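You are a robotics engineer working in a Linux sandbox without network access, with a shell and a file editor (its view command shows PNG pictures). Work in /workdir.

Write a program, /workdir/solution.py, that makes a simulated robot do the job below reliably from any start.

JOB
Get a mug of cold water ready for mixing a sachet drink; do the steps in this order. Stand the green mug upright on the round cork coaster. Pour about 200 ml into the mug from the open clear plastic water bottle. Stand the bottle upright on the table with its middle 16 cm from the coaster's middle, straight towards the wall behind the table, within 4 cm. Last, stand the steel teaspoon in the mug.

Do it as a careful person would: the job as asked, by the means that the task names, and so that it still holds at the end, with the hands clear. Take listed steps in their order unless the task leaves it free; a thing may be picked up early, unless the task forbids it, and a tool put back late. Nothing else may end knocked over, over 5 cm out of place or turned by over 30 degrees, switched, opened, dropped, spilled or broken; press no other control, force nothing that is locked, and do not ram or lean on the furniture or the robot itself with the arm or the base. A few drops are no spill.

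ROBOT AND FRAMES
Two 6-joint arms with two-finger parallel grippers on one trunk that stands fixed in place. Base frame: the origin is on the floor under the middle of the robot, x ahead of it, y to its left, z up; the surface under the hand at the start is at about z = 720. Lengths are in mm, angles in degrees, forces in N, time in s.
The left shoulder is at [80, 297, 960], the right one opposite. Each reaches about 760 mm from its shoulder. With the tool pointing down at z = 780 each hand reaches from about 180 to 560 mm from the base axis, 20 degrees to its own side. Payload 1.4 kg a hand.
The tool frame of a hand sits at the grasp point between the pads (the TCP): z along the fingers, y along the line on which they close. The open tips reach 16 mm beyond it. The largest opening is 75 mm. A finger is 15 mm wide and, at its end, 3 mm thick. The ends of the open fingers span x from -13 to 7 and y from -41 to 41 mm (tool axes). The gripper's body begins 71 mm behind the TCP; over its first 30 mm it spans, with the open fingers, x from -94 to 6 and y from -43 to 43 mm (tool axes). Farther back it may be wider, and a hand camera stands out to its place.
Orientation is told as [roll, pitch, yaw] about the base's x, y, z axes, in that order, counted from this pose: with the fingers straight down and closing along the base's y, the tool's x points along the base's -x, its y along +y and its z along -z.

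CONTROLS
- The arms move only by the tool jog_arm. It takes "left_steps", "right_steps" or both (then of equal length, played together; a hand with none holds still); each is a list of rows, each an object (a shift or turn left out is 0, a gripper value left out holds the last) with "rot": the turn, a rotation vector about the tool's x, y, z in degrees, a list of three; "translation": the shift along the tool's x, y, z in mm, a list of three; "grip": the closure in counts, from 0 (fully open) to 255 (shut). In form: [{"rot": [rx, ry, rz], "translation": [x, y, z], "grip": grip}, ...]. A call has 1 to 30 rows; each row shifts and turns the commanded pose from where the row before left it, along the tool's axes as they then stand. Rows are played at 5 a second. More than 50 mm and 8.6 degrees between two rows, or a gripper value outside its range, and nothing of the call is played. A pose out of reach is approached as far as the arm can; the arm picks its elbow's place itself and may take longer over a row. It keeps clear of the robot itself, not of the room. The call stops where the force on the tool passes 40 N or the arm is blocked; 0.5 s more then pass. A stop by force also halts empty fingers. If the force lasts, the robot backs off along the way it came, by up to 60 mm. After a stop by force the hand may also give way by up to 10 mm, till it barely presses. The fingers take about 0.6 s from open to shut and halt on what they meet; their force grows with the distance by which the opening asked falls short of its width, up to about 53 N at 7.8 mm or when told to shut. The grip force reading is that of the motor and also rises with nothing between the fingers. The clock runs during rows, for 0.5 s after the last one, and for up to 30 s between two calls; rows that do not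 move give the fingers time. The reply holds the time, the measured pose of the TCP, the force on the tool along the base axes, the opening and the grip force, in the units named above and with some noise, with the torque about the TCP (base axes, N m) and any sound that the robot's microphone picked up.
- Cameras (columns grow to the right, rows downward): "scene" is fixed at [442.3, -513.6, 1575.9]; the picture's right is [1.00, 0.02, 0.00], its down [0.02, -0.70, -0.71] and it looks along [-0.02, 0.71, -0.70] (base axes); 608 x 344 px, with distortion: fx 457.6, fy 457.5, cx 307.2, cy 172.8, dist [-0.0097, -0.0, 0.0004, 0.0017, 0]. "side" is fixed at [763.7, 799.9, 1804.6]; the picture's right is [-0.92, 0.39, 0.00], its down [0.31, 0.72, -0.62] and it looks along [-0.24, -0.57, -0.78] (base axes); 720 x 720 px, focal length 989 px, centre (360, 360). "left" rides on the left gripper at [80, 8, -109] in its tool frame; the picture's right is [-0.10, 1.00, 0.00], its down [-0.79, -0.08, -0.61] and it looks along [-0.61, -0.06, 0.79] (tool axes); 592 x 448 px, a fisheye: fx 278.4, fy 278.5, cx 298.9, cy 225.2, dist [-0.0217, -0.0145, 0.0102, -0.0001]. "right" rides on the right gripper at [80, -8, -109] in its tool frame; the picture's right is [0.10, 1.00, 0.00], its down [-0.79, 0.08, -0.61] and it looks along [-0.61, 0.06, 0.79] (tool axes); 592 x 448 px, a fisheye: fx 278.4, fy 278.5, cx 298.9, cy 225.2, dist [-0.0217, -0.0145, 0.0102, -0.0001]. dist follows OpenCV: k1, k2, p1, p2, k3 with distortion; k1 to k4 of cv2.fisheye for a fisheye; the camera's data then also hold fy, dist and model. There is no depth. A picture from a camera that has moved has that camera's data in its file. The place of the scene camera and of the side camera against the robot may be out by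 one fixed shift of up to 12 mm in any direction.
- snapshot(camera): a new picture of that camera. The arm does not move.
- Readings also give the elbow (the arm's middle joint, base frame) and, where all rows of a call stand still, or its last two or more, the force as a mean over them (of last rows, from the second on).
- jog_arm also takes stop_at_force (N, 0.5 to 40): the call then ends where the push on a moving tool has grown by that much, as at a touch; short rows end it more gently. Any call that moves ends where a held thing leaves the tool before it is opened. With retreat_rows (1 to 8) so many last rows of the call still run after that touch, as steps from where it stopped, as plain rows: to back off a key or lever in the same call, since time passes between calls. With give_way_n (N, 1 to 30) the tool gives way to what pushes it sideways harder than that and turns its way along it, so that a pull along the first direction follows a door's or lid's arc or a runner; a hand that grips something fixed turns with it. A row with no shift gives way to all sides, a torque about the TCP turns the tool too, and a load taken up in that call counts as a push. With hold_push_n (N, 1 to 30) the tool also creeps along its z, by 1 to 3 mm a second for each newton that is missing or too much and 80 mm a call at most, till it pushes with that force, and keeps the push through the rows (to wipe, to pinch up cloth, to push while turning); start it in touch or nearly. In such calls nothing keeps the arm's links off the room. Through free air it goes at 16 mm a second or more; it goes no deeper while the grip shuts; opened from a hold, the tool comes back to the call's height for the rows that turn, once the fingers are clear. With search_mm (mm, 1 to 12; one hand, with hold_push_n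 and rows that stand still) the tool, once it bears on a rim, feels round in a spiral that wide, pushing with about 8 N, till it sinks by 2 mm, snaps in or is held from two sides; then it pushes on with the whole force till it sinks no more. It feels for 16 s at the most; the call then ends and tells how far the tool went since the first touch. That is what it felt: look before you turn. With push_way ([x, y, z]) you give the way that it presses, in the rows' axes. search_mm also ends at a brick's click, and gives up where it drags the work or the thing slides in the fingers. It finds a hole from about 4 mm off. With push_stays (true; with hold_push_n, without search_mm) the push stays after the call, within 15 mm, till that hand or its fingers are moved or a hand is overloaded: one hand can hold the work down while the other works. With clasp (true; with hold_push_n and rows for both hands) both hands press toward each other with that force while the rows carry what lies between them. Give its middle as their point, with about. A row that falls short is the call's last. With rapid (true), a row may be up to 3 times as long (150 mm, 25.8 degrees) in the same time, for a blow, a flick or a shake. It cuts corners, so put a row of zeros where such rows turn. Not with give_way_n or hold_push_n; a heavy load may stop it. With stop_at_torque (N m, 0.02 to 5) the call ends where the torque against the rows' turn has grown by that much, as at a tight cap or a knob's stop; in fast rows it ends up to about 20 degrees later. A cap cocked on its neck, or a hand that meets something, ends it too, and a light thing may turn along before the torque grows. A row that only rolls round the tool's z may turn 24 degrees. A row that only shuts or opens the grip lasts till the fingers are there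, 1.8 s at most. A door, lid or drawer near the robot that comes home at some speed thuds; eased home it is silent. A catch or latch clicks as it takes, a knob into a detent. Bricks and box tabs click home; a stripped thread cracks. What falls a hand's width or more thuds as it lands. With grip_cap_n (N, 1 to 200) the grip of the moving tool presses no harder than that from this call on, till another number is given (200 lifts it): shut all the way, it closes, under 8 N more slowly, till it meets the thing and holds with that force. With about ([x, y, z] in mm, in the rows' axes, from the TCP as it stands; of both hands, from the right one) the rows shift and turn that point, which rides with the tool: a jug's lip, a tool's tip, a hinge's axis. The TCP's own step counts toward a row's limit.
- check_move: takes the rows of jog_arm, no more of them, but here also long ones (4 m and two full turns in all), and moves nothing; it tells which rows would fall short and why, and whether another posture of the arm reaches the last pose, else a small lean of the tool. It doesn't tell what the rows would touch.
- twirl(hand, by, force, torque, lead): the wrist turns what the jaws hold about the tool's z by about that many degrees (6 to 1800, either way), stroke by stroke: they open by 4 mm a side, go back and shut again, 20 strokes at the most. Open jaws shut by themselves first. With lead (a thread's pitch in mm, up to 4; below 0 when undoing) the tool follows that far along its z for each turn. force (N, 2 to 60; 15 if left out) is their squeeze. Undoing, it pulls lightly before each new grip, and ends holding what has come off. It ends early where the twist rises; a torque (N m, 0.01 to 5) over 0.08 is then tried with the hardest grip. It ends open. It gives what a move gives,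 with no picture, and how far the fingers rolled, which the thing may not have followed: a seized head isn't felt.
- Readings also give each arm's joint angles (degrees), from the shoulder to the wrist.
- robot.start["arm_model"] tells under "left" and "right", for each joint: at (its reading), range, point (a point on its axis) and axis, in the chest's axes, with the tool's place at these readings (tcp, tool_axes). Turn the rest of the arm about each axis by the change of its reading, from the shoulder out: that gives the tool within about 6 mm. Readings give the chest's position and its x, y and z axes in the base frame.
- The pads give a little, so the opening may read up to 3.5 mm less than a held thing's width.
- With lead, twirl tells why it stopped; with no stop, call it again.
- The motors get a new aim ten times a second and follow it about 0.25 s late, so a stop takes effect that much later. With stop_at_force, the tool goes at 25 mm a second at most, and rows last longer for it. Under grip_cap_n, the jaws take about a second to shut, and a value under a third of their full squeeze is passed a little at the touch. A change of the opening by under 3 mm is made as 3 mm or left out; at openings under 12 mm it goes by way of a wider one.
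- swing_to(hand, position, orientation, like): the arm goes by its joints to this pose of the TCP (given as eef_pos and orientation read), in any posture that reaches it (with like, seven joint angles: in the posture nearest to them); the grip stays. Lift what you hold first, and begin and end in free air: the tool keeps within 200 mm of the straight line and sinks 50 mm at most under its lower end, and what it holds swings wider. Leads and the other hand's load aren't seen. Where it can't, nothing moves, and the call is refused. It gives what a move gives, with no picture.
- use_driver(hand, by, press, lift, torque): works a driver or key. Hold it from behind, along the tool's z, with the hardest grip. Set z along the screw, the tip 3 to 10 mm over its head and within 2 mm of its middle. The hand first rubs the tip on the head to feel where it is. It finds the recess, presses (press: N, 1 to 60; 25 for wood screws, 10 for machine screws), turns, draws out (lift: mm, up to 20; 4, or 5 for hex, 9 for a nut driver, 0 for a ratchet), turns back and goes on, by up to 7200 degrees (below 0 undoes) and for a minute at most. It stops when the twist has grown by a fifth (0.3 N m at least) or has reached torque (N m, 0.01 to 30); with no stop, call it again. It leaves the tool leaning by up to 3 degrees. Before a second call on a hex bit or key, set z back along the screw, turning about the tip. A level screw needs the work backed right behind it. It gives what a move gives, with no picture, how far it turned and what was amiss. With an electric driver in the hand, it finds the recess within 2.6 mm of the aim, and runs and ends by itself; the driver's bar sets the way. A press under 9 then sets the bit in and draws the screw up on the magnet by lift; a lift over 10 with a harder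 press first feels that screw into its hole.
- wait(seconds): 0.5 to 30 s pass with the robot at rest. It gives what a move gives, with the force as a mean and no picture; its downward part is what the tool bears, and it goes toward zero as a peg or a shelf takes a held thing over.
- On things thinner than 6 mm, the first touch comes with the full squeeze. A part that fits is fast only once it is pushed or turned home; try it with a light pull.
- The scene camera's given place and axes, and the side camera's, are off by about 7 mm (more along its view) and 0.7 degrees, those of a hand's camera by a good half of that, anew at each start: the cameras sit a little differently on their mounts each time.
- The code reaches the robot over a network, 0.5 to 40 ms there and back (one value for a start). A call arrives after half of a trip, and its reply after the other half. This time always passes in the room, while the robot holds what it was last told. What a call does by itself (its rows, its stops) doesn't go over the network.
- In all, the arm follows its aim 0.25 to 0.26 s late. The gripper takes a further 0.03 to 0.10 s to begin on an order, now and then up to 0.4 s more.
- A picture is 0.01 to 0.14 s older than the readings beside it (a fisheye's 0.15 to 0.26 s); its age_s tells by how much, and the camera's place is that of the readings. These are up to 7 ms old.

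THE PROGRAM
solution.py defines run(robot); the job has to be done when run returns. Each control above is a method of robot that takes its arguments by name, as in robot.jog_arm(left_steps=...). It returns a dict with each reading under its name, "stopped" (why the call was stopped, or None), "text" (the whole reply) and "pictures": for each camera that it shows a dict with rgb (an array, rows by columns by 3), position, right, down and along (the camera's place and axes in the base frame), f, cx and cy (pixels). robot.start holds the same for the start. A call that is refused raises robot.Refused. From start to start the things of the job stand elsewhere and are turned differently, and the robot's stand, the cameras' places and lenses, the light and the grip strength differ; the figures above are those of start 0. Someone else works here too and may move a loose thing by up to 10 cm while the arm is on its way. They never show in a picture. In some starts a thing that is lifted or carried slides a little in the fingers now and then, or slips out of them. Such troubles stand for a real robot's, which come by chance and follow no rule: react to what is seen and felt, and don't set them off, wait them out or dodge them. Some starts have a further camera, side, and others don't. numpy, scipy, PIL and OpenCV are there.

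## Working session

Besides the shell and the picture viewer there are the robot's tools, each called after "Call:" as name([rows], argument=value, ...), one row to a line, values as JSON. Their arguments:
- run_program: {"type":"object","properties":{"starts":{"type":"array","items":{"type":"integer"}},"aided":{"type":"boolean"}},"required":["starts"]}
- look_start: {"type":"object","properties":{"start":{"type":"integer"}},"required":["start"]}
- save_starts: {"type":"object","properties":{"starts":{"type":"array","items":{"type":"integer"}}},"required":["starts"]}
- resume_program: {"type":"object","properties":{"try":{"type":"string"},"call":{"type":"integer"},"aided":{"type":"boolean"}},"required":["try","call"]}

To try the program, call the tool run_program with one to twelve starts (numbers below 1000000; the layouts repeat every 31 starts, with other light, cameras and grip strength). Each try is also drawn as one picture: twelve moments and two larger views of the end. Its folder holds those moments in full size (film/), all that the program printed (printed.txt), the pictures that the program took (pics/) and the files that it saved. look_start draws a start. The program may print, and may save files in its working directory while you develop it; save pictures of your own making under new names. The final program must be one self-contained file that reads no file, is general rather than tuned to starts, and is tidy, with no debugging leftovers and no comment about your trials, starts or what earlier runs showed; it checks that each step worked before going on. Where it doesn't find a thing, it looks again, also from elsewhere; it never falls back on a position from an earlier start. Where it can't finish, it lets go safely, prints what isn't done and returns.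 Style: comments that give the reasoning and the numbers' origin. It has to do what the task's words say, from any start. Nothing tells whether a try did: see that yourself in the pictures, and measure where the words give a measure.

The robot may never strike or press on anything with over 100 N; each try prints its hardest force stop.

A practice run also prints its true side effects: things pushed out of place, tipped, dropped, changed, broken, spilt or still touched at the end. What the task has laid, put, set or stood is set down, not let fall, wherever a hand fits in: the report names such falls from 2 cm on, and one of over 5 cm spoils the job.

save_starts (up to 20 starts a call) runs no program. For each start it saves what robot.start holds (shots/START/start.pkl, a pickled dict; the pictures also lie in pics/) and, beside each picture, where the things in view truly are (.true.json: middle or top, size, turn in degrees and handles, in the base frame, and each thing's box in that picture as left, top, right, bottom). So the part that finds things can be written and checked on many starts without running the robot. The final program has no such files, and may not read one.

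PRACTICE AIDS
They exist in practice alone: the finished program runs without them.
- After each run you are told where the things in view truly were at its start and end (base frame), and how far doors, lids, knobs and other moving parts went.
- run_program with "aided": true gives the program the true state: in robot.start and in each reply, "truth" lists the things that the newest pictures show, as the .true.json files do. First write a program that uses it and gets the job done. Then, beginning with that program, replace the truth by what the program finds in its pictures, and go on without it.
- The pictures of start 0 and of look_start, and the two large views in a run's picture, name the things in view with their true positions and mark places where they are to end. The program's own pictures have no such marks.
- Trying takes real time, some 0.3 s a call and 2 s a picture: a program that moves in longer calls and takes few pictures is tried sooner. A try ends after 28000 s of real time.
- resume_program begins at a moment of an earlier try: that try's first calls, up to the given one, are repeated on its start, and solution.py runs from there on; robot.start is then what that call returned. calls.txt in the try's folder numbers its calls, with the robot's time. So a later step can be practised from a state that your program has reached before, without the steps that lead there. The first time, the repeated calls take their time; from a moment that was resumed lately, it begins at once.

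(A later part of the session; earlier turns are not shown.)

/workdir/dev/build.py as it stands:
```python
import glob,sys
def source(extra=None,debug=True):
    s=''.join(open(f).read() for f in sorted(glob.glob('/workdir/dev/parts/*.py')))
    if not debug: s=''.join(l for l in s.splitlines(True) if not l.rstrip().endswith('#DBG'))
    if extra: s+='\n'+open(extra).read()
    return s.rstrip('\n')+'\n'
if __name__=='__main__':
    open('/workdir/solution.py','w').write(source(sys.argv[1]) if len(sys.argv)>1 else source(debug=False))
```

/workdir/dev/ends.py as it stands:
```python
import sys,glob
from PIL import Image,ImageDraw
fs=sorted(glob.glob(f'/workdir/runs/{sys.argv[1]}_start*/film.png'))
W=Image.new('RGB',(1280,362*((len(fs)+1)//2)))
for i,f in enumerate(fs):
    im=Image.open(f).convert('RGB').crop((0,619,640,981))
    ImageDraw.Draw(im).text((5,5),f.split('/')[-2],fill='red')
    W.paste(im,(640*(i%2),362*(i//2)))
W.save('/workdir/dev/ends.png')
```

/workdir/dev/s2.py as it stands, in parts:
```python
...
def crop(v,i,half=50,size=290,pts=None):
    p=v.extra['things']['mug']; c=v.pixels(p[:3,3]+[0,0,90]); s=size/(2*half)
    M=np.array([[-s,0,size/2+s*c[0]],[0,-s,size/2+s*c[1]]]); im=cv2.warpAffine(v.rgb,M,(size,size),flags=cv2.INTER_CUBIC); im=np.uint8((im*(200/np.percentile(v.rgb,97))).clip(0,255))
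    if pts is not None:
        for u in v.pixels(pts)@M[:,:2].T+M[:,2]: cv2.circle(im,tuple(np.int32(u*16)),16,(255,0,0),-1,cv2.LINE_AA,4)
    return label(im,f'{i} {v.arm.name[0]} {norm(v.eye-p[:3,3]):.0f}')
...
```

View /workdir/dev/ends.png

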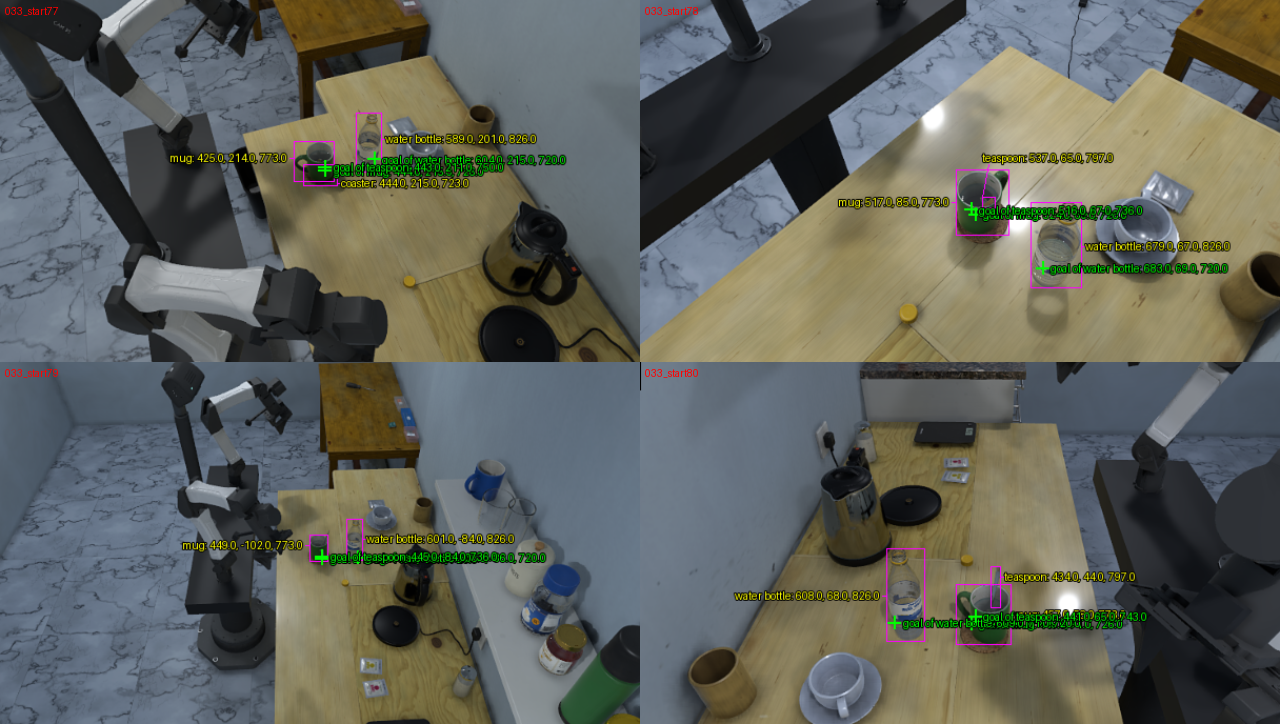

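Call:
run_program(starts=[81,82,83,84], aided=false)

```text
start 81: the program ran to its end; ended at 670 s after 473 calls; force stops 0; side effects: none; picture: runs/034_start81/film.png
truly, at the start (base frame, mm): mug middle [558.0, -31.0, 767.0], turned -33.0 degrees; coaster top [419.0, 62.0, 726.0], turned -90.0 degrees; water bottle middle [401.0, -112.0, 826.0], turned -63.0 degrees; pale worktable top top [627.0, -340.0, 720.0], turned -90.0 degrees; teaspoon middle [597.0, 358.0, 727.0], turned 8.0 degrees; coaster middle [419.0, 62.0, 723.0], turned -90.0 degrees; lid middle [550.0, -250.0, 726.0], turned -90.0 degrees
truly, at the end (base frame, mm): mug middle [432.0, 52.0, 773.0], turned -35.0 degrees; coaster top [419.0, 62.0, 726.0], turned -90.0 degrees; water bottle middle [576.0, 58.0, 826.0], turned -49.0 degrees; pale worktable top top [627.0, -340.0, 720.0], turned -90.0 degrees; teaspoon middle [412.0, 46.0, 794.0], turned 64.0 degrees
truly, parts that move: kettle switch turns from 0 (shut) to 14 (open) degrees: 0 at the start, 0 to 0 on the way, 0 at the end; kettle lid turns from 0 (shut) to 78 (open) degrees: -0 at the start, -0 to -0 on the way, -0 at the end
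calibrated on 2391 matches, 0.33 px left over
198 ml are in the mug
done: the mug is 0 mm off the coaster's middle, the bottle 6 mm off its place

start 82: the program ran to its end; ended at 545 s after 370 calls; force stops 0; side effects: none; picture: runs/034_start82/film.png
truly, at the start (base frame, mm): mug middle [539.0, 136.0, 767.0], turned 55.0 degrees; coaster top [397.0, 2.0, 726.0], turned -90.0 degrees; water bottle middle [382.0, -141.0, 826.0], turned -157.0 degrees; pale worktable top top [627.0, -290.0, 720.0], turned -90.0 degrees; teaspoon middle [517.0, 288.0, 727.0], turned -38.0 degrees; coaster middle [397.0, 2.0, 723.0], turned -90.0 degrees; lid middle [550.0, -200.0, 726.0], turned -90.0 degrees
truly, at the end (base frame, mm): mug middle [412.0, 8.0, 773.0], turned 36.0 degrees; coaster top [397.0, 2.0, 726.0], turned -90.0 degrees; water bottle middle [559.0, 3.0, 826.0], turned -172.0 degrees; pale worktable top top [627.0, -290.0, 720.0], turned -90.0 degrees; teaspoon middle [416.0, 8.0, 797.0], turned -146.0 degrees
truly, parts that move: kettle switch turns from 0 (shut) to 14 (open) degrees: 0 at the start, 0 to 0 on the way, 0 at the end; kettle lid turns from 0 (shut) to 78 (open) degrees: -0 at the start, -0 to -0 on the way, -0 at the end
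calibrated on 3591 matches, 0.31 px left over
200 ml are in the mug
done: the mug is 5 mm off the coaster's middle, the bottle 1 mm off its place

start 83: the program ran to its end; ended at 624 s after 412 calls; force stops 0; side effects: none; picture: runs/034_start83/film.png
truly, at the start (base frame, mm): mug middle [718.0, -55.0, 767.0], turned -76.0 degrees; coaster top [471.0, -143.0, 726.0], turned -90.0 degrees; water bottle middle [471.0, -244.0, 826.0], turned -170.0 degrees; pale worktable top top [627.0, -340.0, 720.0], turned -90.0 degrees; teaspoon middle [421.0, 0.0, 727.0], turned 0.0 degrees; coaster middle [471.0, -143.0, 723.0], turned -90.0 degrees; lid middle [550.0, -250.0, 726.0], turned -90.0 degrees
truly, at the end (base frame, mm): mug middle [454.0, -149.0, 773.0], turned -153.0 degrees; coaster top [472.0, -143.0, 726.0], turned -90.0 degrees; water bottle middle [620.0, -144.0, 826.0], turned -134.0 degrees; pale worktable top top [627.0, -340.0, 720.0], turned -90.0 degrees; teaspoon middle [481.0, -160.0, 797.0], turned 125.0 degrees
truly, parts that move: kettle switch turns from 0 (shut) to 14 (open) degrees: 0 at the start, 0 to 0 on the way, 0 at the end; kettle lid turns from 0 (shut) to 78 (open) degrees: -0 at the start, -0 to -0 on the way, -0 at the end
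calibrated on 3270 matches, 0.28 px left over
200 ml are in the mug
done: the mug is 2 mm off the coaster's middle, the bottle 11 mm off its place

start 84: the program ran to its end; ended at 537 s after 358 calls; force stops 0; side effects: none; picture: runs/034_start84/film.png
truly, at the start (base frame, mm): mug middle [507.0, -77.0, 767.0], turned 30.0 degrees; coaster top [349.0, -7.0, 726.0], turned -90.0 degrees; water bottle middle [350.0, -217.0, 826.0], turned 57.0 degrees; pale worktable top top [627.0, -290.0, 720.0], turned -90.0 degrees; teaspoon middle [501.0, 213.0, 727.0], turned -147.0 degrees; coaster middle [349.0, -7.0, 723.0], turned -90.0 degrees; lid middle [550.0, -200.0, 726.0], turned -90.0 degrees
truly, at the end (base frame, mm): mug middle [356.0, 6.0, 773.0], turned 59.0 degrees; coaster top [349.0, -7.0, 726.0], turned -90.0 degrees; water bottle middle [510.0, -6.0, 826.0], turned 26.0 degrees; pale worktable top top [627.0, -290.0, 720.0], turned -90.0 degrees; teaspoon middle [349.0, -25.0, 794.0], turned 101.0 degrees
truly, parts that move: kettle switch turns from 0 (shut) to 14 (open) degrees: 0 at the start, 0 to 0 on the way, 0 at the end; kettle lid turns from 0 (shut) to 78 (open) degrees: -0 at the start, -0 to -0 on the way, -0 at the end
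calibrated on 3552 matches, 0.27 px left over
200 ml are in the mug
done: the mug is 4 mm off the coaster's middle, the bottle 1 mm off its place
```

```bash
cd /workdir && md5sum solution.py && python dev/ends.py 034
```

```text
a447c54be883d70acfe02140dc9e1c5a  solution.py
```

View /workdir/dev/ends.png

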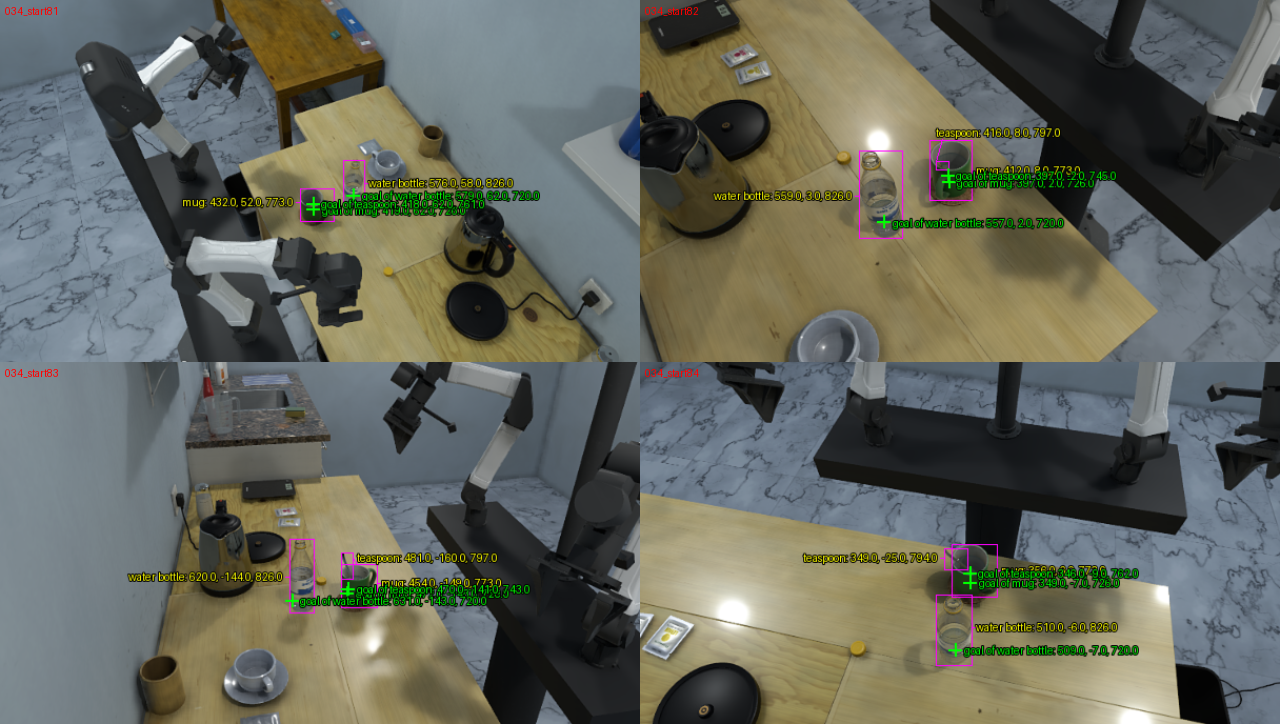

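Call:
run_program(starts=[85,86,87,88], aided=false)

```text
start 85: the program ran to its end; ended at 764 s after 519 calls; force stops 0; side effects: none; picture: runs/035_start85/film.png
truly, at the start (base frame, mm): mug middle [611.0, 16.0, 767.0], turned -157.0 degrees; coaster top [419.0, -71.0, 726.0], turned -90.0 degrees; water bottle middle [432.0, -215.0, 826.0], turned 97.0 degrees; pale worktable top top [628.0, -290.0, 720.0], turned -90.0 degrees; teaspoon middle [397.0, 123.0, 727.0], turned 76.0 degrees; coaster middle [419.0, -71.0, 723.0], turned -90.0 degrees; lid middle [550.0, -200.0, 726.0], turned -90.0 degrees
truly, at the end (base frame, mm): mug middle [396.0, -69.0, 773.0], turned -167.0 degrees; coaster top [419.0, -71.0, 726.0], turned -90.0 degrees; water bottle middle [576.0, -69.0, 826.0], turned 68.0 degrees; pale worktable top top [628.0, -290.0, 720.0], turned -90.0 degrees; teaspoon middle [429.0, -76.0, 795.0], turned 131.0 degrees
truly, parts that move: kettle switch turns from 0 (shut) to 14 (open) degrees: 0 at the start, 0 to 0 on the way, 0 at the end; kettle lid turns from 0 (shut) to 78 (open) degrees: -0 at the start, -0 to -0 on the way, -0 at the end
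calibrated on 2237 matches, 0.32 px left over
setback: the bottle's label is not to be made out
setback: the bottle's label is not to be made out
198 ml are in the mug
done: the mug is 6 mm off the coaster's middle, the bottle 4 mm off its place

start 86: the program ran to its end; ended at 884 s after 627 calls; force stops 0; side effects: none; picture: runs/035_start86/film.png
truly, at the start (base frame, mm): mug middle [678.0, -35.0, 767.0], turned -31.0 degrees; coaster top [439.0, 19.0, 726.0], turned -90.0 degrees; water bottle middle [419.0, -213.0, 826.0], turned -33.0 degrees; pale worktable top top [627.0, -290.0, 720.0], turned -90.0 degrees; teaspoon middle [370.0, 194.0, 727.0], turned 13.0 degrees; coaster middle [439.0, 19.0, 723.0], turned -90.0 degrees; lid middle [550.0, -200.0, 726.0], turned -90.0 degrees
truly, at the end (base frame, mm): mug middle [449.0, 21.0, 773.0], turned -12.0 degrees; coaster top [439.0, 19.0, 726.0], turned -90.0 degrees; water bottle middle [598.0, 21.0, 826.0], turned -52.0 degrees; pale worktable top top [627.0, -290.0, 720.0], turned -90.0 degrees; teaspoon middle [425.0, 8.0, 794.0], turned 67.0 degrees
truly, parts that move: kettle switch turns from 0 (shut) to 14 (open) degrees: 0 at the start, 0 to 0 on the way, 0 at the end; kettle lid turns from 0 (shut) to 78 (open) degrees: -0 at the start, -0 to -0 on the way, -0 at the end
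calibrated on 4355 matches, 0.33 px left over
setback: the bottle has slid too far
194 ml are in the mug
setback: the spoon is not where it was
done: the mug is 7 mm off the coaster's middle, the bottle 1 mm off its place

start 87: the program ran to its end; ended at 845 s after 553 calls; force stops 0; side effects: none; picture: runs/035_start87/film.png
truly, at the start (base frame, mm): mug middle [596.0, 289.0, 767.0], turned -70.0 degrees; coaster top [421.0, 275.0, 726.0], turned -90.0 degrees; water bottle middle [443.0, 50.0, 826.0], turned -176.0 degrees; pale worktable top top [628.0, -240.0, 720.0], turned -90.0 degrees; teaspoon middle [394.0, 430.0, 727.0], turned -132.0 degrees; lid middle [550.0, -150.0, 726.0], turned -90.0 degrees; coaster middle [421.0, 275.0, 723.0], turned -90.0 degrees; drink sachet middle [604.0, -549.0, 725.0], turned 82.0 degrees; kettle base middle [730.0, -380.0, 732.0], turned -90.0 degrees; tear strip middle [645.0, -555.0, 725.0], turned 82.0 degrees; drink sachet middle [609.0, -641.0, 725.0], turned 96.0 degrees; kettle switch middle [830.0, -304.0, 937.0], turned to 0.0 degrees (shut 0.0, open 14.0); kettle lid middle [830.0, -198.0, 926.0], turned to -0.0 degrees (shut 0.0, open 78.0); tear strip middle [650.0, -636.0, 725.0], turned 96.0 degrees; electric kettle middle [830.0, -233.0, 829.0], turned -90.0 degrees
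truly, at the end (base frame, mm): mug middle [428.0, 263.0, 773.0], turned -59.0 degrees; coaster top [421.0, 275.0, 726.0], turned -90.0 degrees; water bottle middle [579.0, 280.0, 826.0], turned 172.0 degrees; pale worktable top top [628.0, -240.0, 720.0], turned -90.0 degrees; teaspoon middle [434.0, 294.0, 797.0], turned -145.0 degrees; coaster middle [421.0, 275.0, 723.0], turned -90.0 degrees
truly, parts that move: kettle switch turns from 0 (shut) to 14 (open) degrees: 0 at the start, 0 to 0 on the way, 0 at the end; kettle lid turns from 0 (shut) to 78 (open) degrees: -0 at the start, -0 to -0 on the way, -0 at the end
calibrated on 2531 matches, 0.33 px left over
setback: the mug has been moved
setback: the bottle's label is not to be made out
setback: the bottle's label is not to be made out
198 ml are in the mug
done: the mug is 3 mm off the coaster's middle, the bottle 6 mm off its place

start 88: the program ran to its end; ended at 558 s after 381 calls; force stops 0; side effects: none; picture: runs/035_start88/film.png
truly, at the start (base frame, mm): mug middle [600.0, 246.0, 767.0], turned 128.0 degrees; coaster top [446.0, 130.0, 726.0], turned -90.0 degrees; water bottle middle [470.0, -72.0, 826.0], turned -12.0 degrees; pale worktable top top [628.0, -290.0, 720.0], turned -90.0 degrees; teaspoon middle [448.0, 297.0, 727.0], turned 131.0 degrees; lid middle [550.0, -200.0, 726.0], turned -90.0 degrees; coaster middle [446.0, 130.0, 723.0], turned -90.0 degrees; kettle base middle [730.0, -430.0, 732.0], turned -90.0 degrees; drink sachet middle [604.0, -599.0, 725.0], turned 82.0 degrees; tear strip middle [645.0, -605.0, 725.0], turned 82.0 degrees; kettle lid middle [830.0, -248.0, 926.0], turned to -0.0 degrees (shut 0.0, open 78.0);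 kettle switch middle [830.0, -354.0, 937.0], turned to 0.0 degrees (shut 0.0, open 14.0); electric kettle middle [830.0, -283.0, 829.0], turned -90.0 degrees
truly, at the end (base frame, mm): mug middle [442.0, 150.0, 773.0], turned 95.0 degrees; coaster top [446.0, 130.0, 726.0], turned -90.0 degrees; water bottle middle [604.0, 130.0, 826.0], turned -20.0 degrees; pale worktable top top [628.0, -290.0, 720.0], turned -90.0 degrees; teaspoon middle [460.0, 125.0, 795.0], turned 130.0 degrees
truly, parts that move: kettle lid turns from 0 (shut) to 78 (open) degrees: -0 at the start, -0 to -0 on the way, -0 at the end; kettle switch turns from 0 (shut) to 14 (open) degrees: 0 at the start, 0 to 0 on the way, 0 at the end
calibrated on 2564 matches, 0.34 px left over
202 ml are in the mug
done: the mug is 2 mm off the coaster's middle, the bottle 5 mm off its place
```

```bash
cd /workdir && python dev/ends.py 035; for s in 85 86 87; do echo $s; ls runs/035_start$s/pics/*.png | sed 's/.*\///; s/.png//; s/_left/l/; s/_right/r/' | tail -n +27 | tr '\n' ' '; echo; done
```

```text
85
088l 095l 110r 124r 127r 131r 135l 139l 142l 148r 161r 168r 177r 181r 186r 190r 200l 202r 209l 212l 216l 219r 227r 245l 248l 251l 254l 258l 261l 264l 267l 270l 274l 277l 280r 283r 286r 289r 293r 296r 299r 302r 305r 309r 312r 321l 335l 343l 351l 358l 369r 371l 374r 378l 381r 386l 389r 392l 395r 398l 401r 404l 408r 411l 414r 417l 420r 423l 426r 430l 433r 436l 439r 442l 445r 448l 451r 455r 458l 463l 479r 482r 485r 489l 492l 495l 500l 512l 528r 547r 550r 553r 558l 561l 564l 
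86
087r 103r 120l 135l 139l 142l 147r 150r 153r 163l 177l 184l 190l 193l 198l 208l 210l 227r 231r 234r 238l 242l 245l 255l 267l 272l 279l 284l 288l 294l 300r 303l 306r 310l 313r 317l 321r 324l 327r 330l 333r 336l 340r 343l 346r 349l 352r 355l 359r 362l 365r 368l 371r 374l 378r 381l 384r 387r 390l 395l 410r 413r 417r 421l 424l 427l 431l 443l 466r 469r 472r 476l 479l 482l 492l 506l 514r 518r 521r 525l 528l 531l 540l 553l 582r 585r 588r 592l 595l 598l 608l 622l 637r 659l 662l 665l 669r 672r 676r 
87
089l 099r 102r 106r 110l 114l 117l 123l 136l 155r 173r 177r 180r 184l 188l 191l 198l 210l 215l 218l 222l 226l 232r 234l 241r 244r 247r 252r 255r 258r 261r 264r 268r 271r 274r 277r 280r 284r 286l 290l 307r 311r 314r 317r 320r 323r 326r 330r 333r 336r 339r 342l 345l 348l 352l 355l 358l 361l 364l 367l 371l 374l 378l 390l 398l 403l 407l 413l 420r 422l 425r 428l 431r 434l 438r 441l 444r 447l 450r 453l 456r 459l 463r 466l 469r 472l 475r 478l 481r 484l 487r 491l 494r 497r 500l 504l 516r 519r 522r 526l 529l 532l 542l 555l 570r 584r 587r 590r 594l 598l 601l 
```

View /workdir/dev/ends.png

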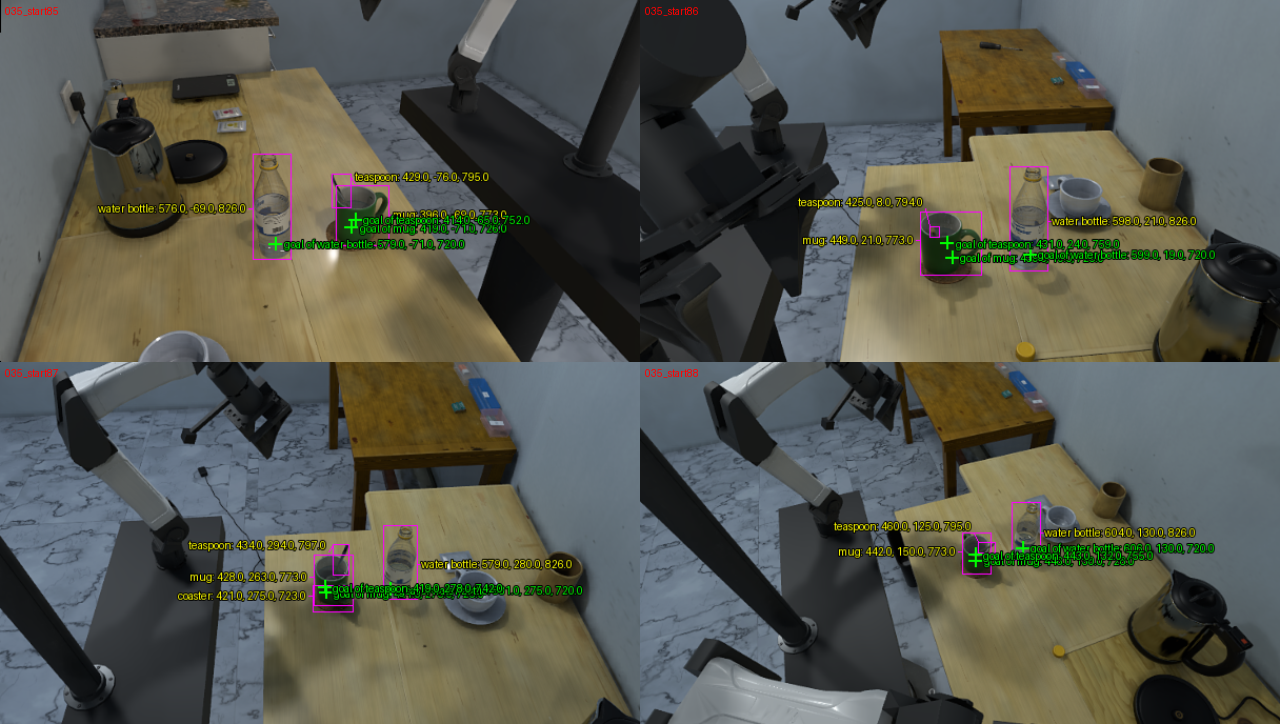

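```bash
cd /workdir && python - <<'E'
import glob
from PIL import Image,ImageDraw
rows=[('85',[186,190,202,219,227]),('86',[193,198,208,210,294]),('87',[222,226,234,286,290])]
W=Image.new('RGB',(1280,3*360))
for i,(s,ns) in enumerate(rows):
    for j,n in enumerate(ns):
        f=glob.glob(f'runs/035_start{s}/pics/{n}_*.png')[0]
        im=Image.open(f).convert('RGB').crop((170,0,426,360)); ImageDraw.Draw(im).text((3,345),f'{s} {n}',fill='red')
        W.paste(im,(256*j,360*i))
W.save('dev/z.png')
E
```

```text
(no output)
```

View /workdir/dev/z.png

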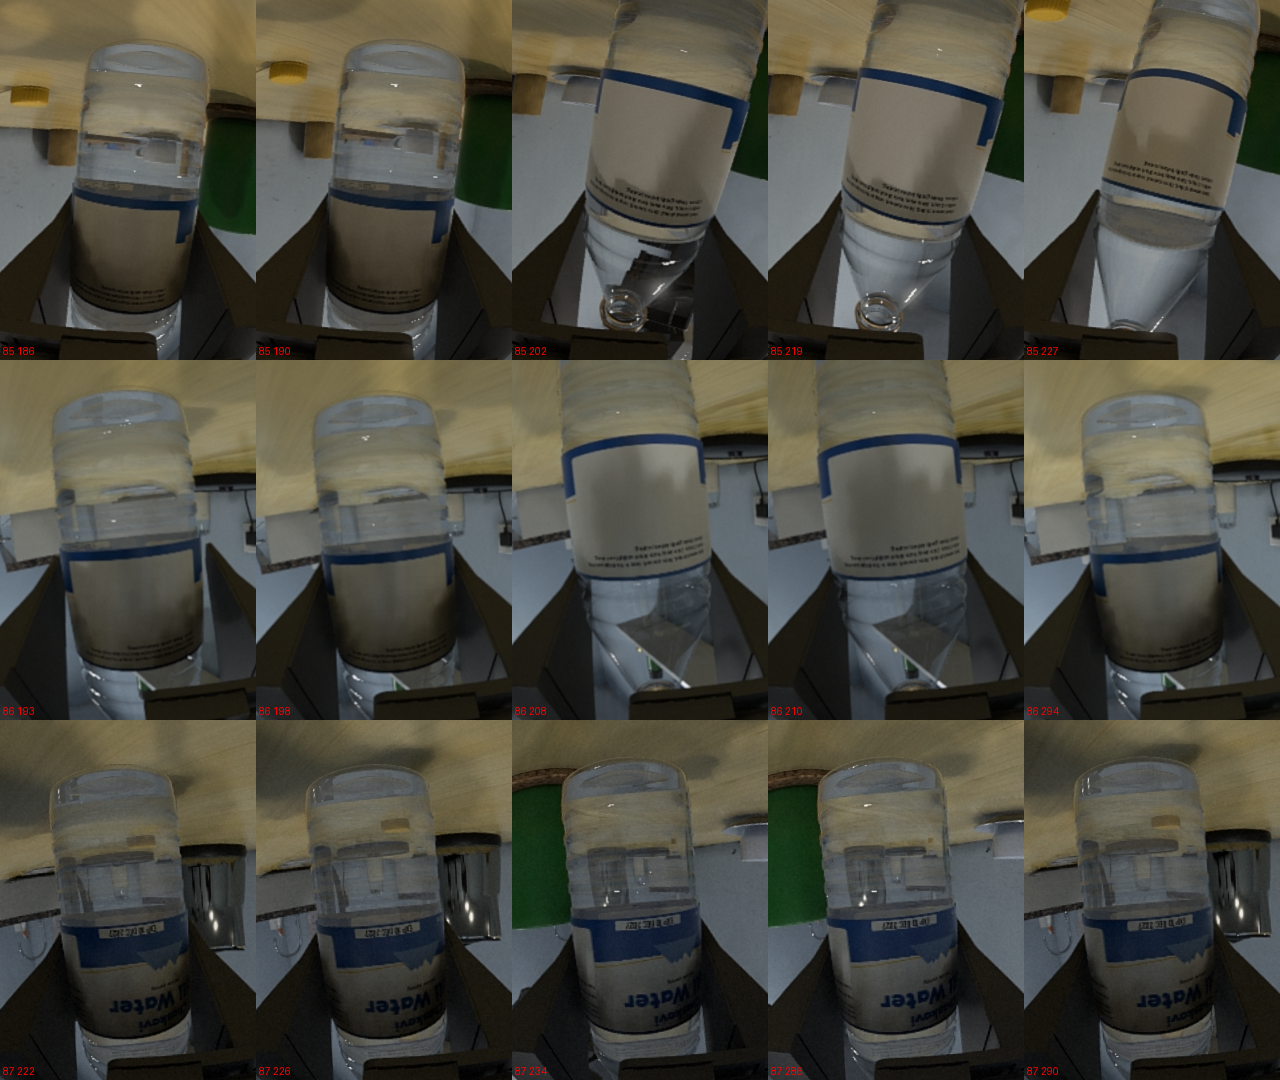

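```bash
cd /workdir/dev && cat parts/20_cam*; cat parts/00_head*; cat lab.py | head -60; cat ed.py
```

```text
# ------------------------------------------------------------------------- cameras

LENS_RADIUS = 285    # pixels; the fisheye's picture fades out beyond
CAMERA_PITCH = 37.6  # between a hand's camera and its fingers

# A colour is told by log(R/G) and log(B/G), less those of the table's wood, which cancels
# a camera's cast. These are the factors of the two and a constant.
COLOURS = {"green": (-3.3, 0.0, -0.5), "cork": (5.0, 0.0, 0.0), "grey": (0.0, 4.0, -0.2),
           "yellow": (0.5, -1.0, 0.5), "blue": (-1.0, 1.0, -0.5)}


class View:
    """A picture of a hand's fisheye camera, and the posture that it was taken in."""

    def __init__(self, arm, picture):
        self.arm = arm
        self.joints, self.width = arm.bent_joints(), arm.width
        self.rgb = picture["rgb"]
        self.focal = np.array([picture["f"], picture["fy"]])
        self.centre = np.array([picture["cx"], picture["cy"]])
        self.dist = np.r_[np.asarray(picture["dist"])[::-1], 1.0]
        self.place()

    def place(self):
        """Sets the poses of the tool and the camera by the arm's calibration."""
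        self.tool = self.arm.forward(self.joints + self.arm.offsets)
        self.pose = self.tool @ self.arm.mount
        self.eye = self.pose[:3, 3]

    def pixels(self, points):
        local = (np.asarray(points, float) - self.eye) @ self.pose[:3, :3]
        across = norm(local[..., :2]) + 1e-9
        angle = np.arctan2(across, local[..., 2])
        scale = angle * np.polyval(self.dist, angle ** 2) / across
        return local[..., :2] * scale[..., None] * self.focal + self.centre

    def own_rays(self, pixels):
        """The directions of the pixels in the camera's axes."""
        flat = (np.asarray(pixels, float) - self.centre) / self.focal
        angle = radius = norm(flat) + 1e-9
        for _ in range(5):
            angle = radius / np.polyval(self.dist, angle ** 2)
        return np.concatenate([flat * (np.sin(angle) / radius)[..., None], np.cos(angle)[..., None]], -1)

    def sample(self, image, points):
        """A float image's values where the points (rows by columns by 3) lie in the picture; NaN outside it."""
        return cv2.remap(image, self.pixels(points).astype(np.float32), None, cv2.INTER_LINEAR,
                         borderValue=[np.nan] * 4)

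    def logs(self):
        return np.log(cv2.GaussianBlur(self.rgb.astype(np.float32), (0, 0), 0.6) + 4)

    @property
    def tints(self):
        """log(R/G) and log(B/G) of each pixel, which shadows and brightness leave alone."""
        return self.logs[..., ::2] - self.logs[..., 1:2]

    def detail(self):
        """The fine pattern in log(R), where blue print is dark."""
        fine, coarse = (cv2.GaussianBlur(self.logs[..., 0], (0, 0), sigma) for sigma in (0.8, 3))
        return fine - coarse + self.blind

    def blind(self):
        """NaN for the pixels outside the lens's circle or taken up by the hand, 0 for the others."""
        hand = np.zeros(self.rgb.shape[:2], np.uint8)
        fingers = finger_points(self.width)
        palm = np.column_stack(grid([-94, 7], np.linspace(-64, 64, 5), [-68, -120]))
        for part in (fingers[fingers[:, 1] > 0], fingers[fingers[:, 1] < 0], palm):
            cv2.fillConvexPoly(hand, cv2.convexHull(self.pixels(apply(self.tool, part)).astype(np.int32)), 1)
        rows, columns = np.indices(hand.shape)
        outside = np.hypot(columns - self.centre[0], rows - self.centre[1]) > LENS_RADIUS
        return np.where(outside | ndimage.binary_dilation(hand, iterations=4), np.nan, 0).astype(np.float32)

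    @functools.lru_cache(maxsize=120)  # enough for one search in all the survey's views
    def stain(self, name, spread=0):
        """How strongly each pixel, or one within `spread` pixels of it, shows a stain, from 0 to 1."""
        if name == "ink":  # much less red than its surroundings
            value = 2.5 * (cv2.GaussianBlur(self.logs[..., 0], (0, 0), 5) - self.logs[..., 0])
        elif name == "outline":  # any change from pixel to pixel
            value = 5 * np.hypot(*np.gradient(self.logs, axis=(0, 1))).mean(2)
        else:
            value = (self.tints - self.arm.wood) @ COLOURS[name][:2] + COLOURS[name][2]
        disc = cv2.getStructuringElement(cv2.MORPH_ELLIPSE, (2 * spread + 1,) * 2)
        return cv2.dilate(value.clip(0, 1).astype(np.float32), disc) + self.blind
"""Get a mug of cold water ready for a sachet drink.

Lengths are in mm, angles in degrees, volumes in ml. A pose is a 4 x 4 matrix in the
base frame; most helpers also take whole arrays of poses.
"""
import collections
import contextlib
import functools
import itertools

import cv2
import numpy as np
from scipy import interpolate, ndimage, optimize
from scipy.spatial.distance import cdist
from scipy.spatial.transform import Rotation

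TABLE_Z = 720.0
WATER = 200.0          # asked for
BOTTLE_OFFSET = 160.0  # asked for: from the coaster towards the wall, which is straight ahead


class Trouble(Exception):
    """A step cannot be done, or did not work."""


def require(condition, complaint):
    if not condition:
        raise Trouble(complaint)


# --------------------------------------------------------------------------- poses

def shift(x=0.0, y=0.0, z=0.0):
    xyz = np.stack(np.broadcast_arrays(x, y, z), -1)
    pose = np.tile(np.eye(4), xyz.shape[:-1] + (1, 1))
    pose[..., :3, 3] = xyz
    return pose


def turn(axis, degrees):
    angle = np.radians(degrees)
    i, j = {"x": (1, 2), "y": (2, 0), "z": (0, 1)}[axis]
    pose = np.tile(np.eye(4), np.shape(angle) + (1, 1))
    pose[..., i, i] = pose[..., j, j] = np.cos(angle)
    pose[..., j, i] = np.sin(angle)
    pose[..., i, j] = -np.sin(angle)
    return pose


def make_pose(position, rotation):
    pose = shift(*position)
    pose[:3, :3] = rotation.as_matrix()
    return pose


def apply(pose, points):
    """The points (n x 3) as one pose, or each of many, carries them."""
    return np.asarray(points, float) @ np.swapaxes(pose[..., :3, :3], -1, -2) + pose[..., None, :3, 3]


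def carried(pose, balls):
    """The balls (x, y, z, radius) as one pose, or each of many, carries them."""
    centres = apply(pose, balls[:, :3])
    return np.concatenate([centres, np.broadcast_to(balls[:, 3:], centres.shape[:-1] + (1,))], -1)


def turn_vector(pose):
    return Rotation.from_matrix(pose[..., :3, :3]).as_rotvec(degrees=True)


def straight(start, end, count=None):
    """Poses on the straight way from start (left out) to end; without a count, 10 mm or 3 degrees apart."""
    way = end[:3, 3] - start[:3, 3]
    spin = turn_vector(inv(start) @ end)
    count = count or int(max(norm(way) / 10, norm(spin) / 3)) + 1
    share = np.arange(1, count + 1)[:, None] / count
    poses = shift(*(start[:3, 3] + share * way).T)
    poses[:, :3, :3] = start[:3, :3] @ Rotation.from_rotvec(share * spin, degrees=True).as_matrix()
    return poses


def norm(vectors):
    return np.linalg.norm(vectors, axis=-1)


def unit(vectors):
    return vectors / norm(vectors)[..., None]


def bearing(vector):
    return np.degrees(np.arctan2(vector[..., 1], vector[..., 0]))


def tilt_of(pose):
    return np.degrees(np.arccos(pose[2, 2].clip(-1, 1)))


def heading(degrees):
    angle = np.radians(degrees)
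    return np.stack([np.cos(angle), np.sin(angle), 0 * angle], -1)


def grid(*ranges):
    """Every combination of the ranges, as one flat array for each."""
    return [axis.ravel().astype(float) for axis in np.meshgrid(*ranges, indexing="ij")]


inv = np.linalg.inv
UP = np.array([0.0, 0.0, 1.0])
DOWN = turn("y", 180)  # the tool at roll, pitch and yaw 0

import pickle,glob,json,numpy as np,cv2,types,sys
import build
S=types.ModuleType('S'); exec(compile(build.source(),'solution_src','exec'),S.__dict__)
globals().update({k:v for k,v in S.__dict__.items() if not k.startswith('__')})
np.set_printoptions(precision=2,suppress=True,linewidth=200)
class FA: pass
def rec(path):
    D=pickle.load(open(f'/workdir/runs/{path}/rec.pkl','rb')); arms={}
    for n,a in D['arms'].items():
        o=S.Arm.__new__(S.Arm); o.base=np.eye(4); o.held=None; o.__dict__.update(a); o.name=n; o.side=1 if n=='left' else -1; arms[n]=o
    V=[]
    for v in D['views']:
        a=arms[v['name']]; a.bent_joints=lambda v=v:v['joints']; a.reply={a.name+'_grip_width':v['width']}; w=S.View(a,v['pic']); w.tag=v['tag']; w.truth=tr(v['truth']); w.clock=v['clock']; w.extra=v; V.append(w)
    for a in arms.values(): S.learn_wood(a,[v for v in V if v.tag=='survey'])
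    return D,arms,V
def tr(l):
    T={}
    for t in l or []: T.setdefault(t['name']+('_top' if 'top' in t else ''),t)
    return T
def mont(ims,cols,name='o.png'):
    ims=list(ims); h=max(i.shape[0] for i in ims); w=max(i.shape[1] for i in ims)
    ims=[np.pad(i if i.ndim==3 else np.dstack([i]*3),((0,h-i.shape[0]),(0,w-i.shape[1]),(0,0))) for i in ims]
    while len(ims)%cols: ims.append(np.zeros_like(ims[0]))
    cv2.imwrite('/workdir/dev/'+name,np.vstack([np.hstack(ims[i:i+cols]) for i in range(0,len(ims),cols)])[:,:,::-1])
def line(im,uv,col=(255,0,0),closed=False): cv2.polylines(im,[np.int32(np.asarray(uv)*16)],closed,col,1,cv2.LINE_AA,4)
def label(im,t): cv2.putText(im,str(t),(4,16),0,0.5,(255,0,0),1,cv2.LINE_AA); return im
def circ(c,r,n=48): return np.asarray(c,float)+r*heading(np.linspace(0,360,n))
def sub(f,a,b,n=1):
    import glob
    p=glob.glob('/workdir/dev/parts/'+f+'*')[0]; s=open(p).read(); assert s.count(a)>=1,(f,a); assert n==0 or s.count(a)==n,(f,a,s.count(a)); open(p,'w').write(s.replace(a,b))
def between(f,a,b,new):
    import glob
    p=glob.glob('/workdir/dev/parts/'+f+'*')[0]; s=open(p).read(); assert s.count(a)==1,(f,a,s.count(a)); i=s.index(a); j=s.index(b,i) if b else len(s); open(p,'w').write(s[:i]+new+s[j:])
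```

```bash
cd /workdir/dev && cat parts/30_arm*
```

```text
# ---------------------------------------------------------------------------- arms
# Three things part a commanded posture from the true one:
#   friction and load keep the motors short of their aim (seen in the readings);
#   links and gears bend under weight and have play (the same at every start);
#   each joint's zero is off by some degrees (found anew by `calibrate`).
# The constants were fitted to camera poses recovered from pictures in many postures.

LINK_MASSES = [(1.5, 1, (0, 0, 132)), (1.0, 2, (122, 0, 30)), (0.45, 3, (0, 0, -37)),
               (0.35, 4, (0, 0, -20)), (0.6, 5, (0, 0, -80))]
BENDING = np.array([0.0, 0.05, 0.05, 0.38, 1.1, 0.0])          # degrees per N m of the arm's weight
LOAD_BENDING = np.array([0.0, 0.05, 0.05, 0.4, 0.6, 0.6])      # degrees per N m of a load
PLAY = np.array([0.10, 0.03, 0.03, 0.03, 0.03, 0.04])          # degrees, against the last motion
FRICTION = np.array([0.14, 0.55, 0.45, 0.30, 0.25, 0.26])      # degrees that a motor trails by
SOFTNESS = np.array([0.72, 0.72, 0.72, 5.7, 5.7, 5.7])         # degrees that a motor yields per N m
OPENING = 75.0


class Arm:
    """One arm, steered in true poses."""

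    def __init__(self, robot, name):
        self.robot, self.name = robot, name
        self.side = 1 if name == "left" else -1
        self.reply = robot.start
        self.offsets = np.zeros(6)
        self.base = np.eye(4)      # how the arm truly sits on the trunk
        self.motion = np.zeros(6)  # the way each joint last went, -1 to 1
        self.trim = np.zeros(6)    # what the aim still needed beyond the model
        self.held = None           # the thing in the fingers
        self.in_hand = np.eye(4)   # its pose in the tool's frame
        self.borne = 0.0           # the share of its weight that the arm bears
        self.jaws = None           # how the fingers take it
        self.retreat = None        # how the tool backs off from it; None once it has
        self.setbacks = 0          # since it was taken
        self.label = None          # follows a held bottle's slides
        self.aim = self.read_pose()
        picture = robot.start["pictures"][name]
        axes = Rotation.from_matrix(np.column_stack([picture[key] for key in ("right", "down", "along")]))
        self.mount = inv(self.aim) @ make_pose(picture["position"], axes)

    def read(self, key):
        return np.asarray(self.reply[f"{self.name}_{key}"], float)

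    def read_pose(self):
        angles = Rotation.from_euler("xyz", self.read("orientation"), degrees=True)
        return make_pose(self.read("eef_pos"), angles) @ DOWN

    @property
    def load(self):
        if self.held is None:
            return []
        return [(self.borne * self.held.mass, 6, apply(self.in_hand, [self.held.middle])[0])]

    def held_balls(self):
        return () if self.held is None else carried(self.in_hand, self.held.balls)

    def bending(self, q):
        return (BENDING * torques(self.side, q, LINK_MASSES)
                + LOAD_BENDING * torques(self.side, q, self.load))

    def bent_joints(self):
        q = self.read("joint angles")[JOINTS]
        return q + self.bending(q) - PLAY * self.motion

    def forward(self, q):
        return self.base @ forward(self.side, q)

    def inverse(self, pose):
        return inverse(self.side, inv(self.base) @ pose)

    @property
    def joints(self):
        return self.bent_joints() + self.offsets

    @property
    def pose(self):
        return self.forward(self.joints)

    @property
    def width(self):
        return float(self.read("grip_width"))

    def holds(self):
        return self.jaws.narrowest < self.width < self.jaws.widest

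    def call(self, rows, **options):
        try:
            self.reply = self.robot.jog_arm(**{f"{self.name}_steps": rows}, **options)
            stopped = self.reply["stopped"] or ("out of reach" in self.reply["text"] and "out of reach")
        except self.robot.Refused as refusal:
            stopped = refusal
        lost = self.held is not None and not self.holds()
        if stopped:  # some rows were dropped, so the aim has to be told from the readings
            q = self.read("joint angles")[JOINTS]
            self.aim = forward(self.side, q - SOFTNESS * torques(self.side, q, [] if lost else self.load))
            self.trim = np.zeros(6)
        require(not lost, f"the {self.name} hand has lost its hold")
        require(not stopped, f"the {self.name} arm was stopped: {stopped}")

    def pace(self, path, speed):
        """The postures that a path passes every fifth of a second, at up to `speed` mm/s."""
        poses = self.forward(path)
        # A degree of the tool counts as 5 mm, which keeps turning as far inside a row's limit as
        # shifting. So does a degree of a big joint: near full stretch these outrun the tool.
        steps = np.max([norm(np.diff(poses[:, :3, 3], axis=0)), 5 * norm(np.diff(path[:, :3], axis=0)),
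                        5 * norm(turn_vector(inv(poses[:-1]) @ poses[1:]))], 0)
        along = np.r_[0, np.cumsum(steps + 1e-6)]
        marks = np.linspace(0, along[-1], int(along[-1] / 8) + 3)
        posture_at = interpolate.make_interp_spline(along, path, k=1)
        # The soft arm lags and swings if its speed changes by over 30 mm/s at once, at an
        # end or a corner, or by over 250 mm/s in a second.
        ways = np.pad(5 * np.diff(posture_at(marks)[:, :3], axis=0) / marks[1], ((1, 1), (0, 0)))
        limits = 30 / norm(np.diff(ways, axis=0)).clip(30 / speed)
        speeds = np.sqrt((limits ** 2 + 2 * 250 * abs(marks - marks[:, None])).min(1))
        times = np.r_[0, np.cumsum(2 * marks[1] / (speeds[1:] + speeds[:-1]))]
        return posture_at(np.interp(np.linspace(0, times[-1], int(5 * times[-1]) + 2), times, marks))

    def move(self, path, speed=150.0, within=None):
        """Goes through closely spaced postures, and settles on the last if told how closely."""
        require((slack(self, path) > -9).all(), f"the {self.name} arm cannot reach that far")
        postures = self.pace(np.vstack([self.joints, path]), speed)
        if len(postures) > 31:  # more rows than a call takes, so it stops gently half-way
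            for half in np.array_split(postures[1:], 2):
                self.move(half, speed)
        else:
            self.call([self.row_to(q, q - last) for last, q in itertools.pairwise(postures)])
        if within:
            self.settle(path[-1], within)

    def row_to(self, q, change):
        """The row that brings the true joints to q, with all that is known of the arm allowed for."""
        self.motion = (self.motion + change / 0.15).clip(-1, 1)
        aim = forward(self.side, q - self.offsets - self.bending(q) + self.trim
                      + (FRICTION + PLAY) * self.motion - SOFTNESS * torques(self.side, q, self.load))
        step = inv(self.aim) @ aim
        # What is beyond a row's limit of 50 mm and 8.6 degrees is left to the next row.
        parts = np.array([step[:3, 3], turn_vector(step)])
        way, spin = parts / max(1, *norm(parts) / [49, 8.4])
        self.aim = self.aim @ make_pose(way, Rotation.from_rotvec(spin, degrees=True))
        return {"translation": way.tolist(), "rot": spin.tolist()}

    def settle(self, q, within=1.5):
        """Nudges the aim until the readings put the tool within so many mm of posture q."""
        goal = self.forward(q)
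        for _ in range(5):
            miss = inv(goal) @ self.pose
            if max(norm(miss[:3, 3]), 3 * norm(turn_vector(miss))) < within:
                return
            error = q - self.joints
            self.trim = (self.trim + (0.7 * error).clip(-2, 2)).clip(-5, 5)
            self.call([self.row_to(q, 0 * error)])

    def bear(self, share, q):
        """Takes over or hands back the held thing's weight, with the aim kept on posture q."""
        rows = []
        for self.borne in np.linspace(self.borne, share, 4)[1:]:
            self.trim = 0.5 * self.trim
            rows.append(self.row_to(q, 0 * q))
        self.call(rows)

    def line(self, pose):
        """The postures of the straight way from here to a pose."""
        return self.inverse(straight(self.pose, pose))

    def swing(self, q):
        """The postures from here to q with all joints turning evenly."""
        return np.linspace(self.joints, q, int(abs(q - self.joints).max() / 2) + 2)[1:]

    def grip(self, width, force=200):
        self.call([{"grip": int(round(255 * (1 - width / OPENING)))}], grip_cap_n=force)

    def wait(self, seconds):
        self.reply = self.robot.wait(seconds=seconds)

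    def look(self):
        self.wait(0.5)  # a fisheye's picture is up to 0.26 s old, so the arm first comes to rest
        return View(self, self.robot.snapshot(camera=self.name)["pictures"][self.name])
```

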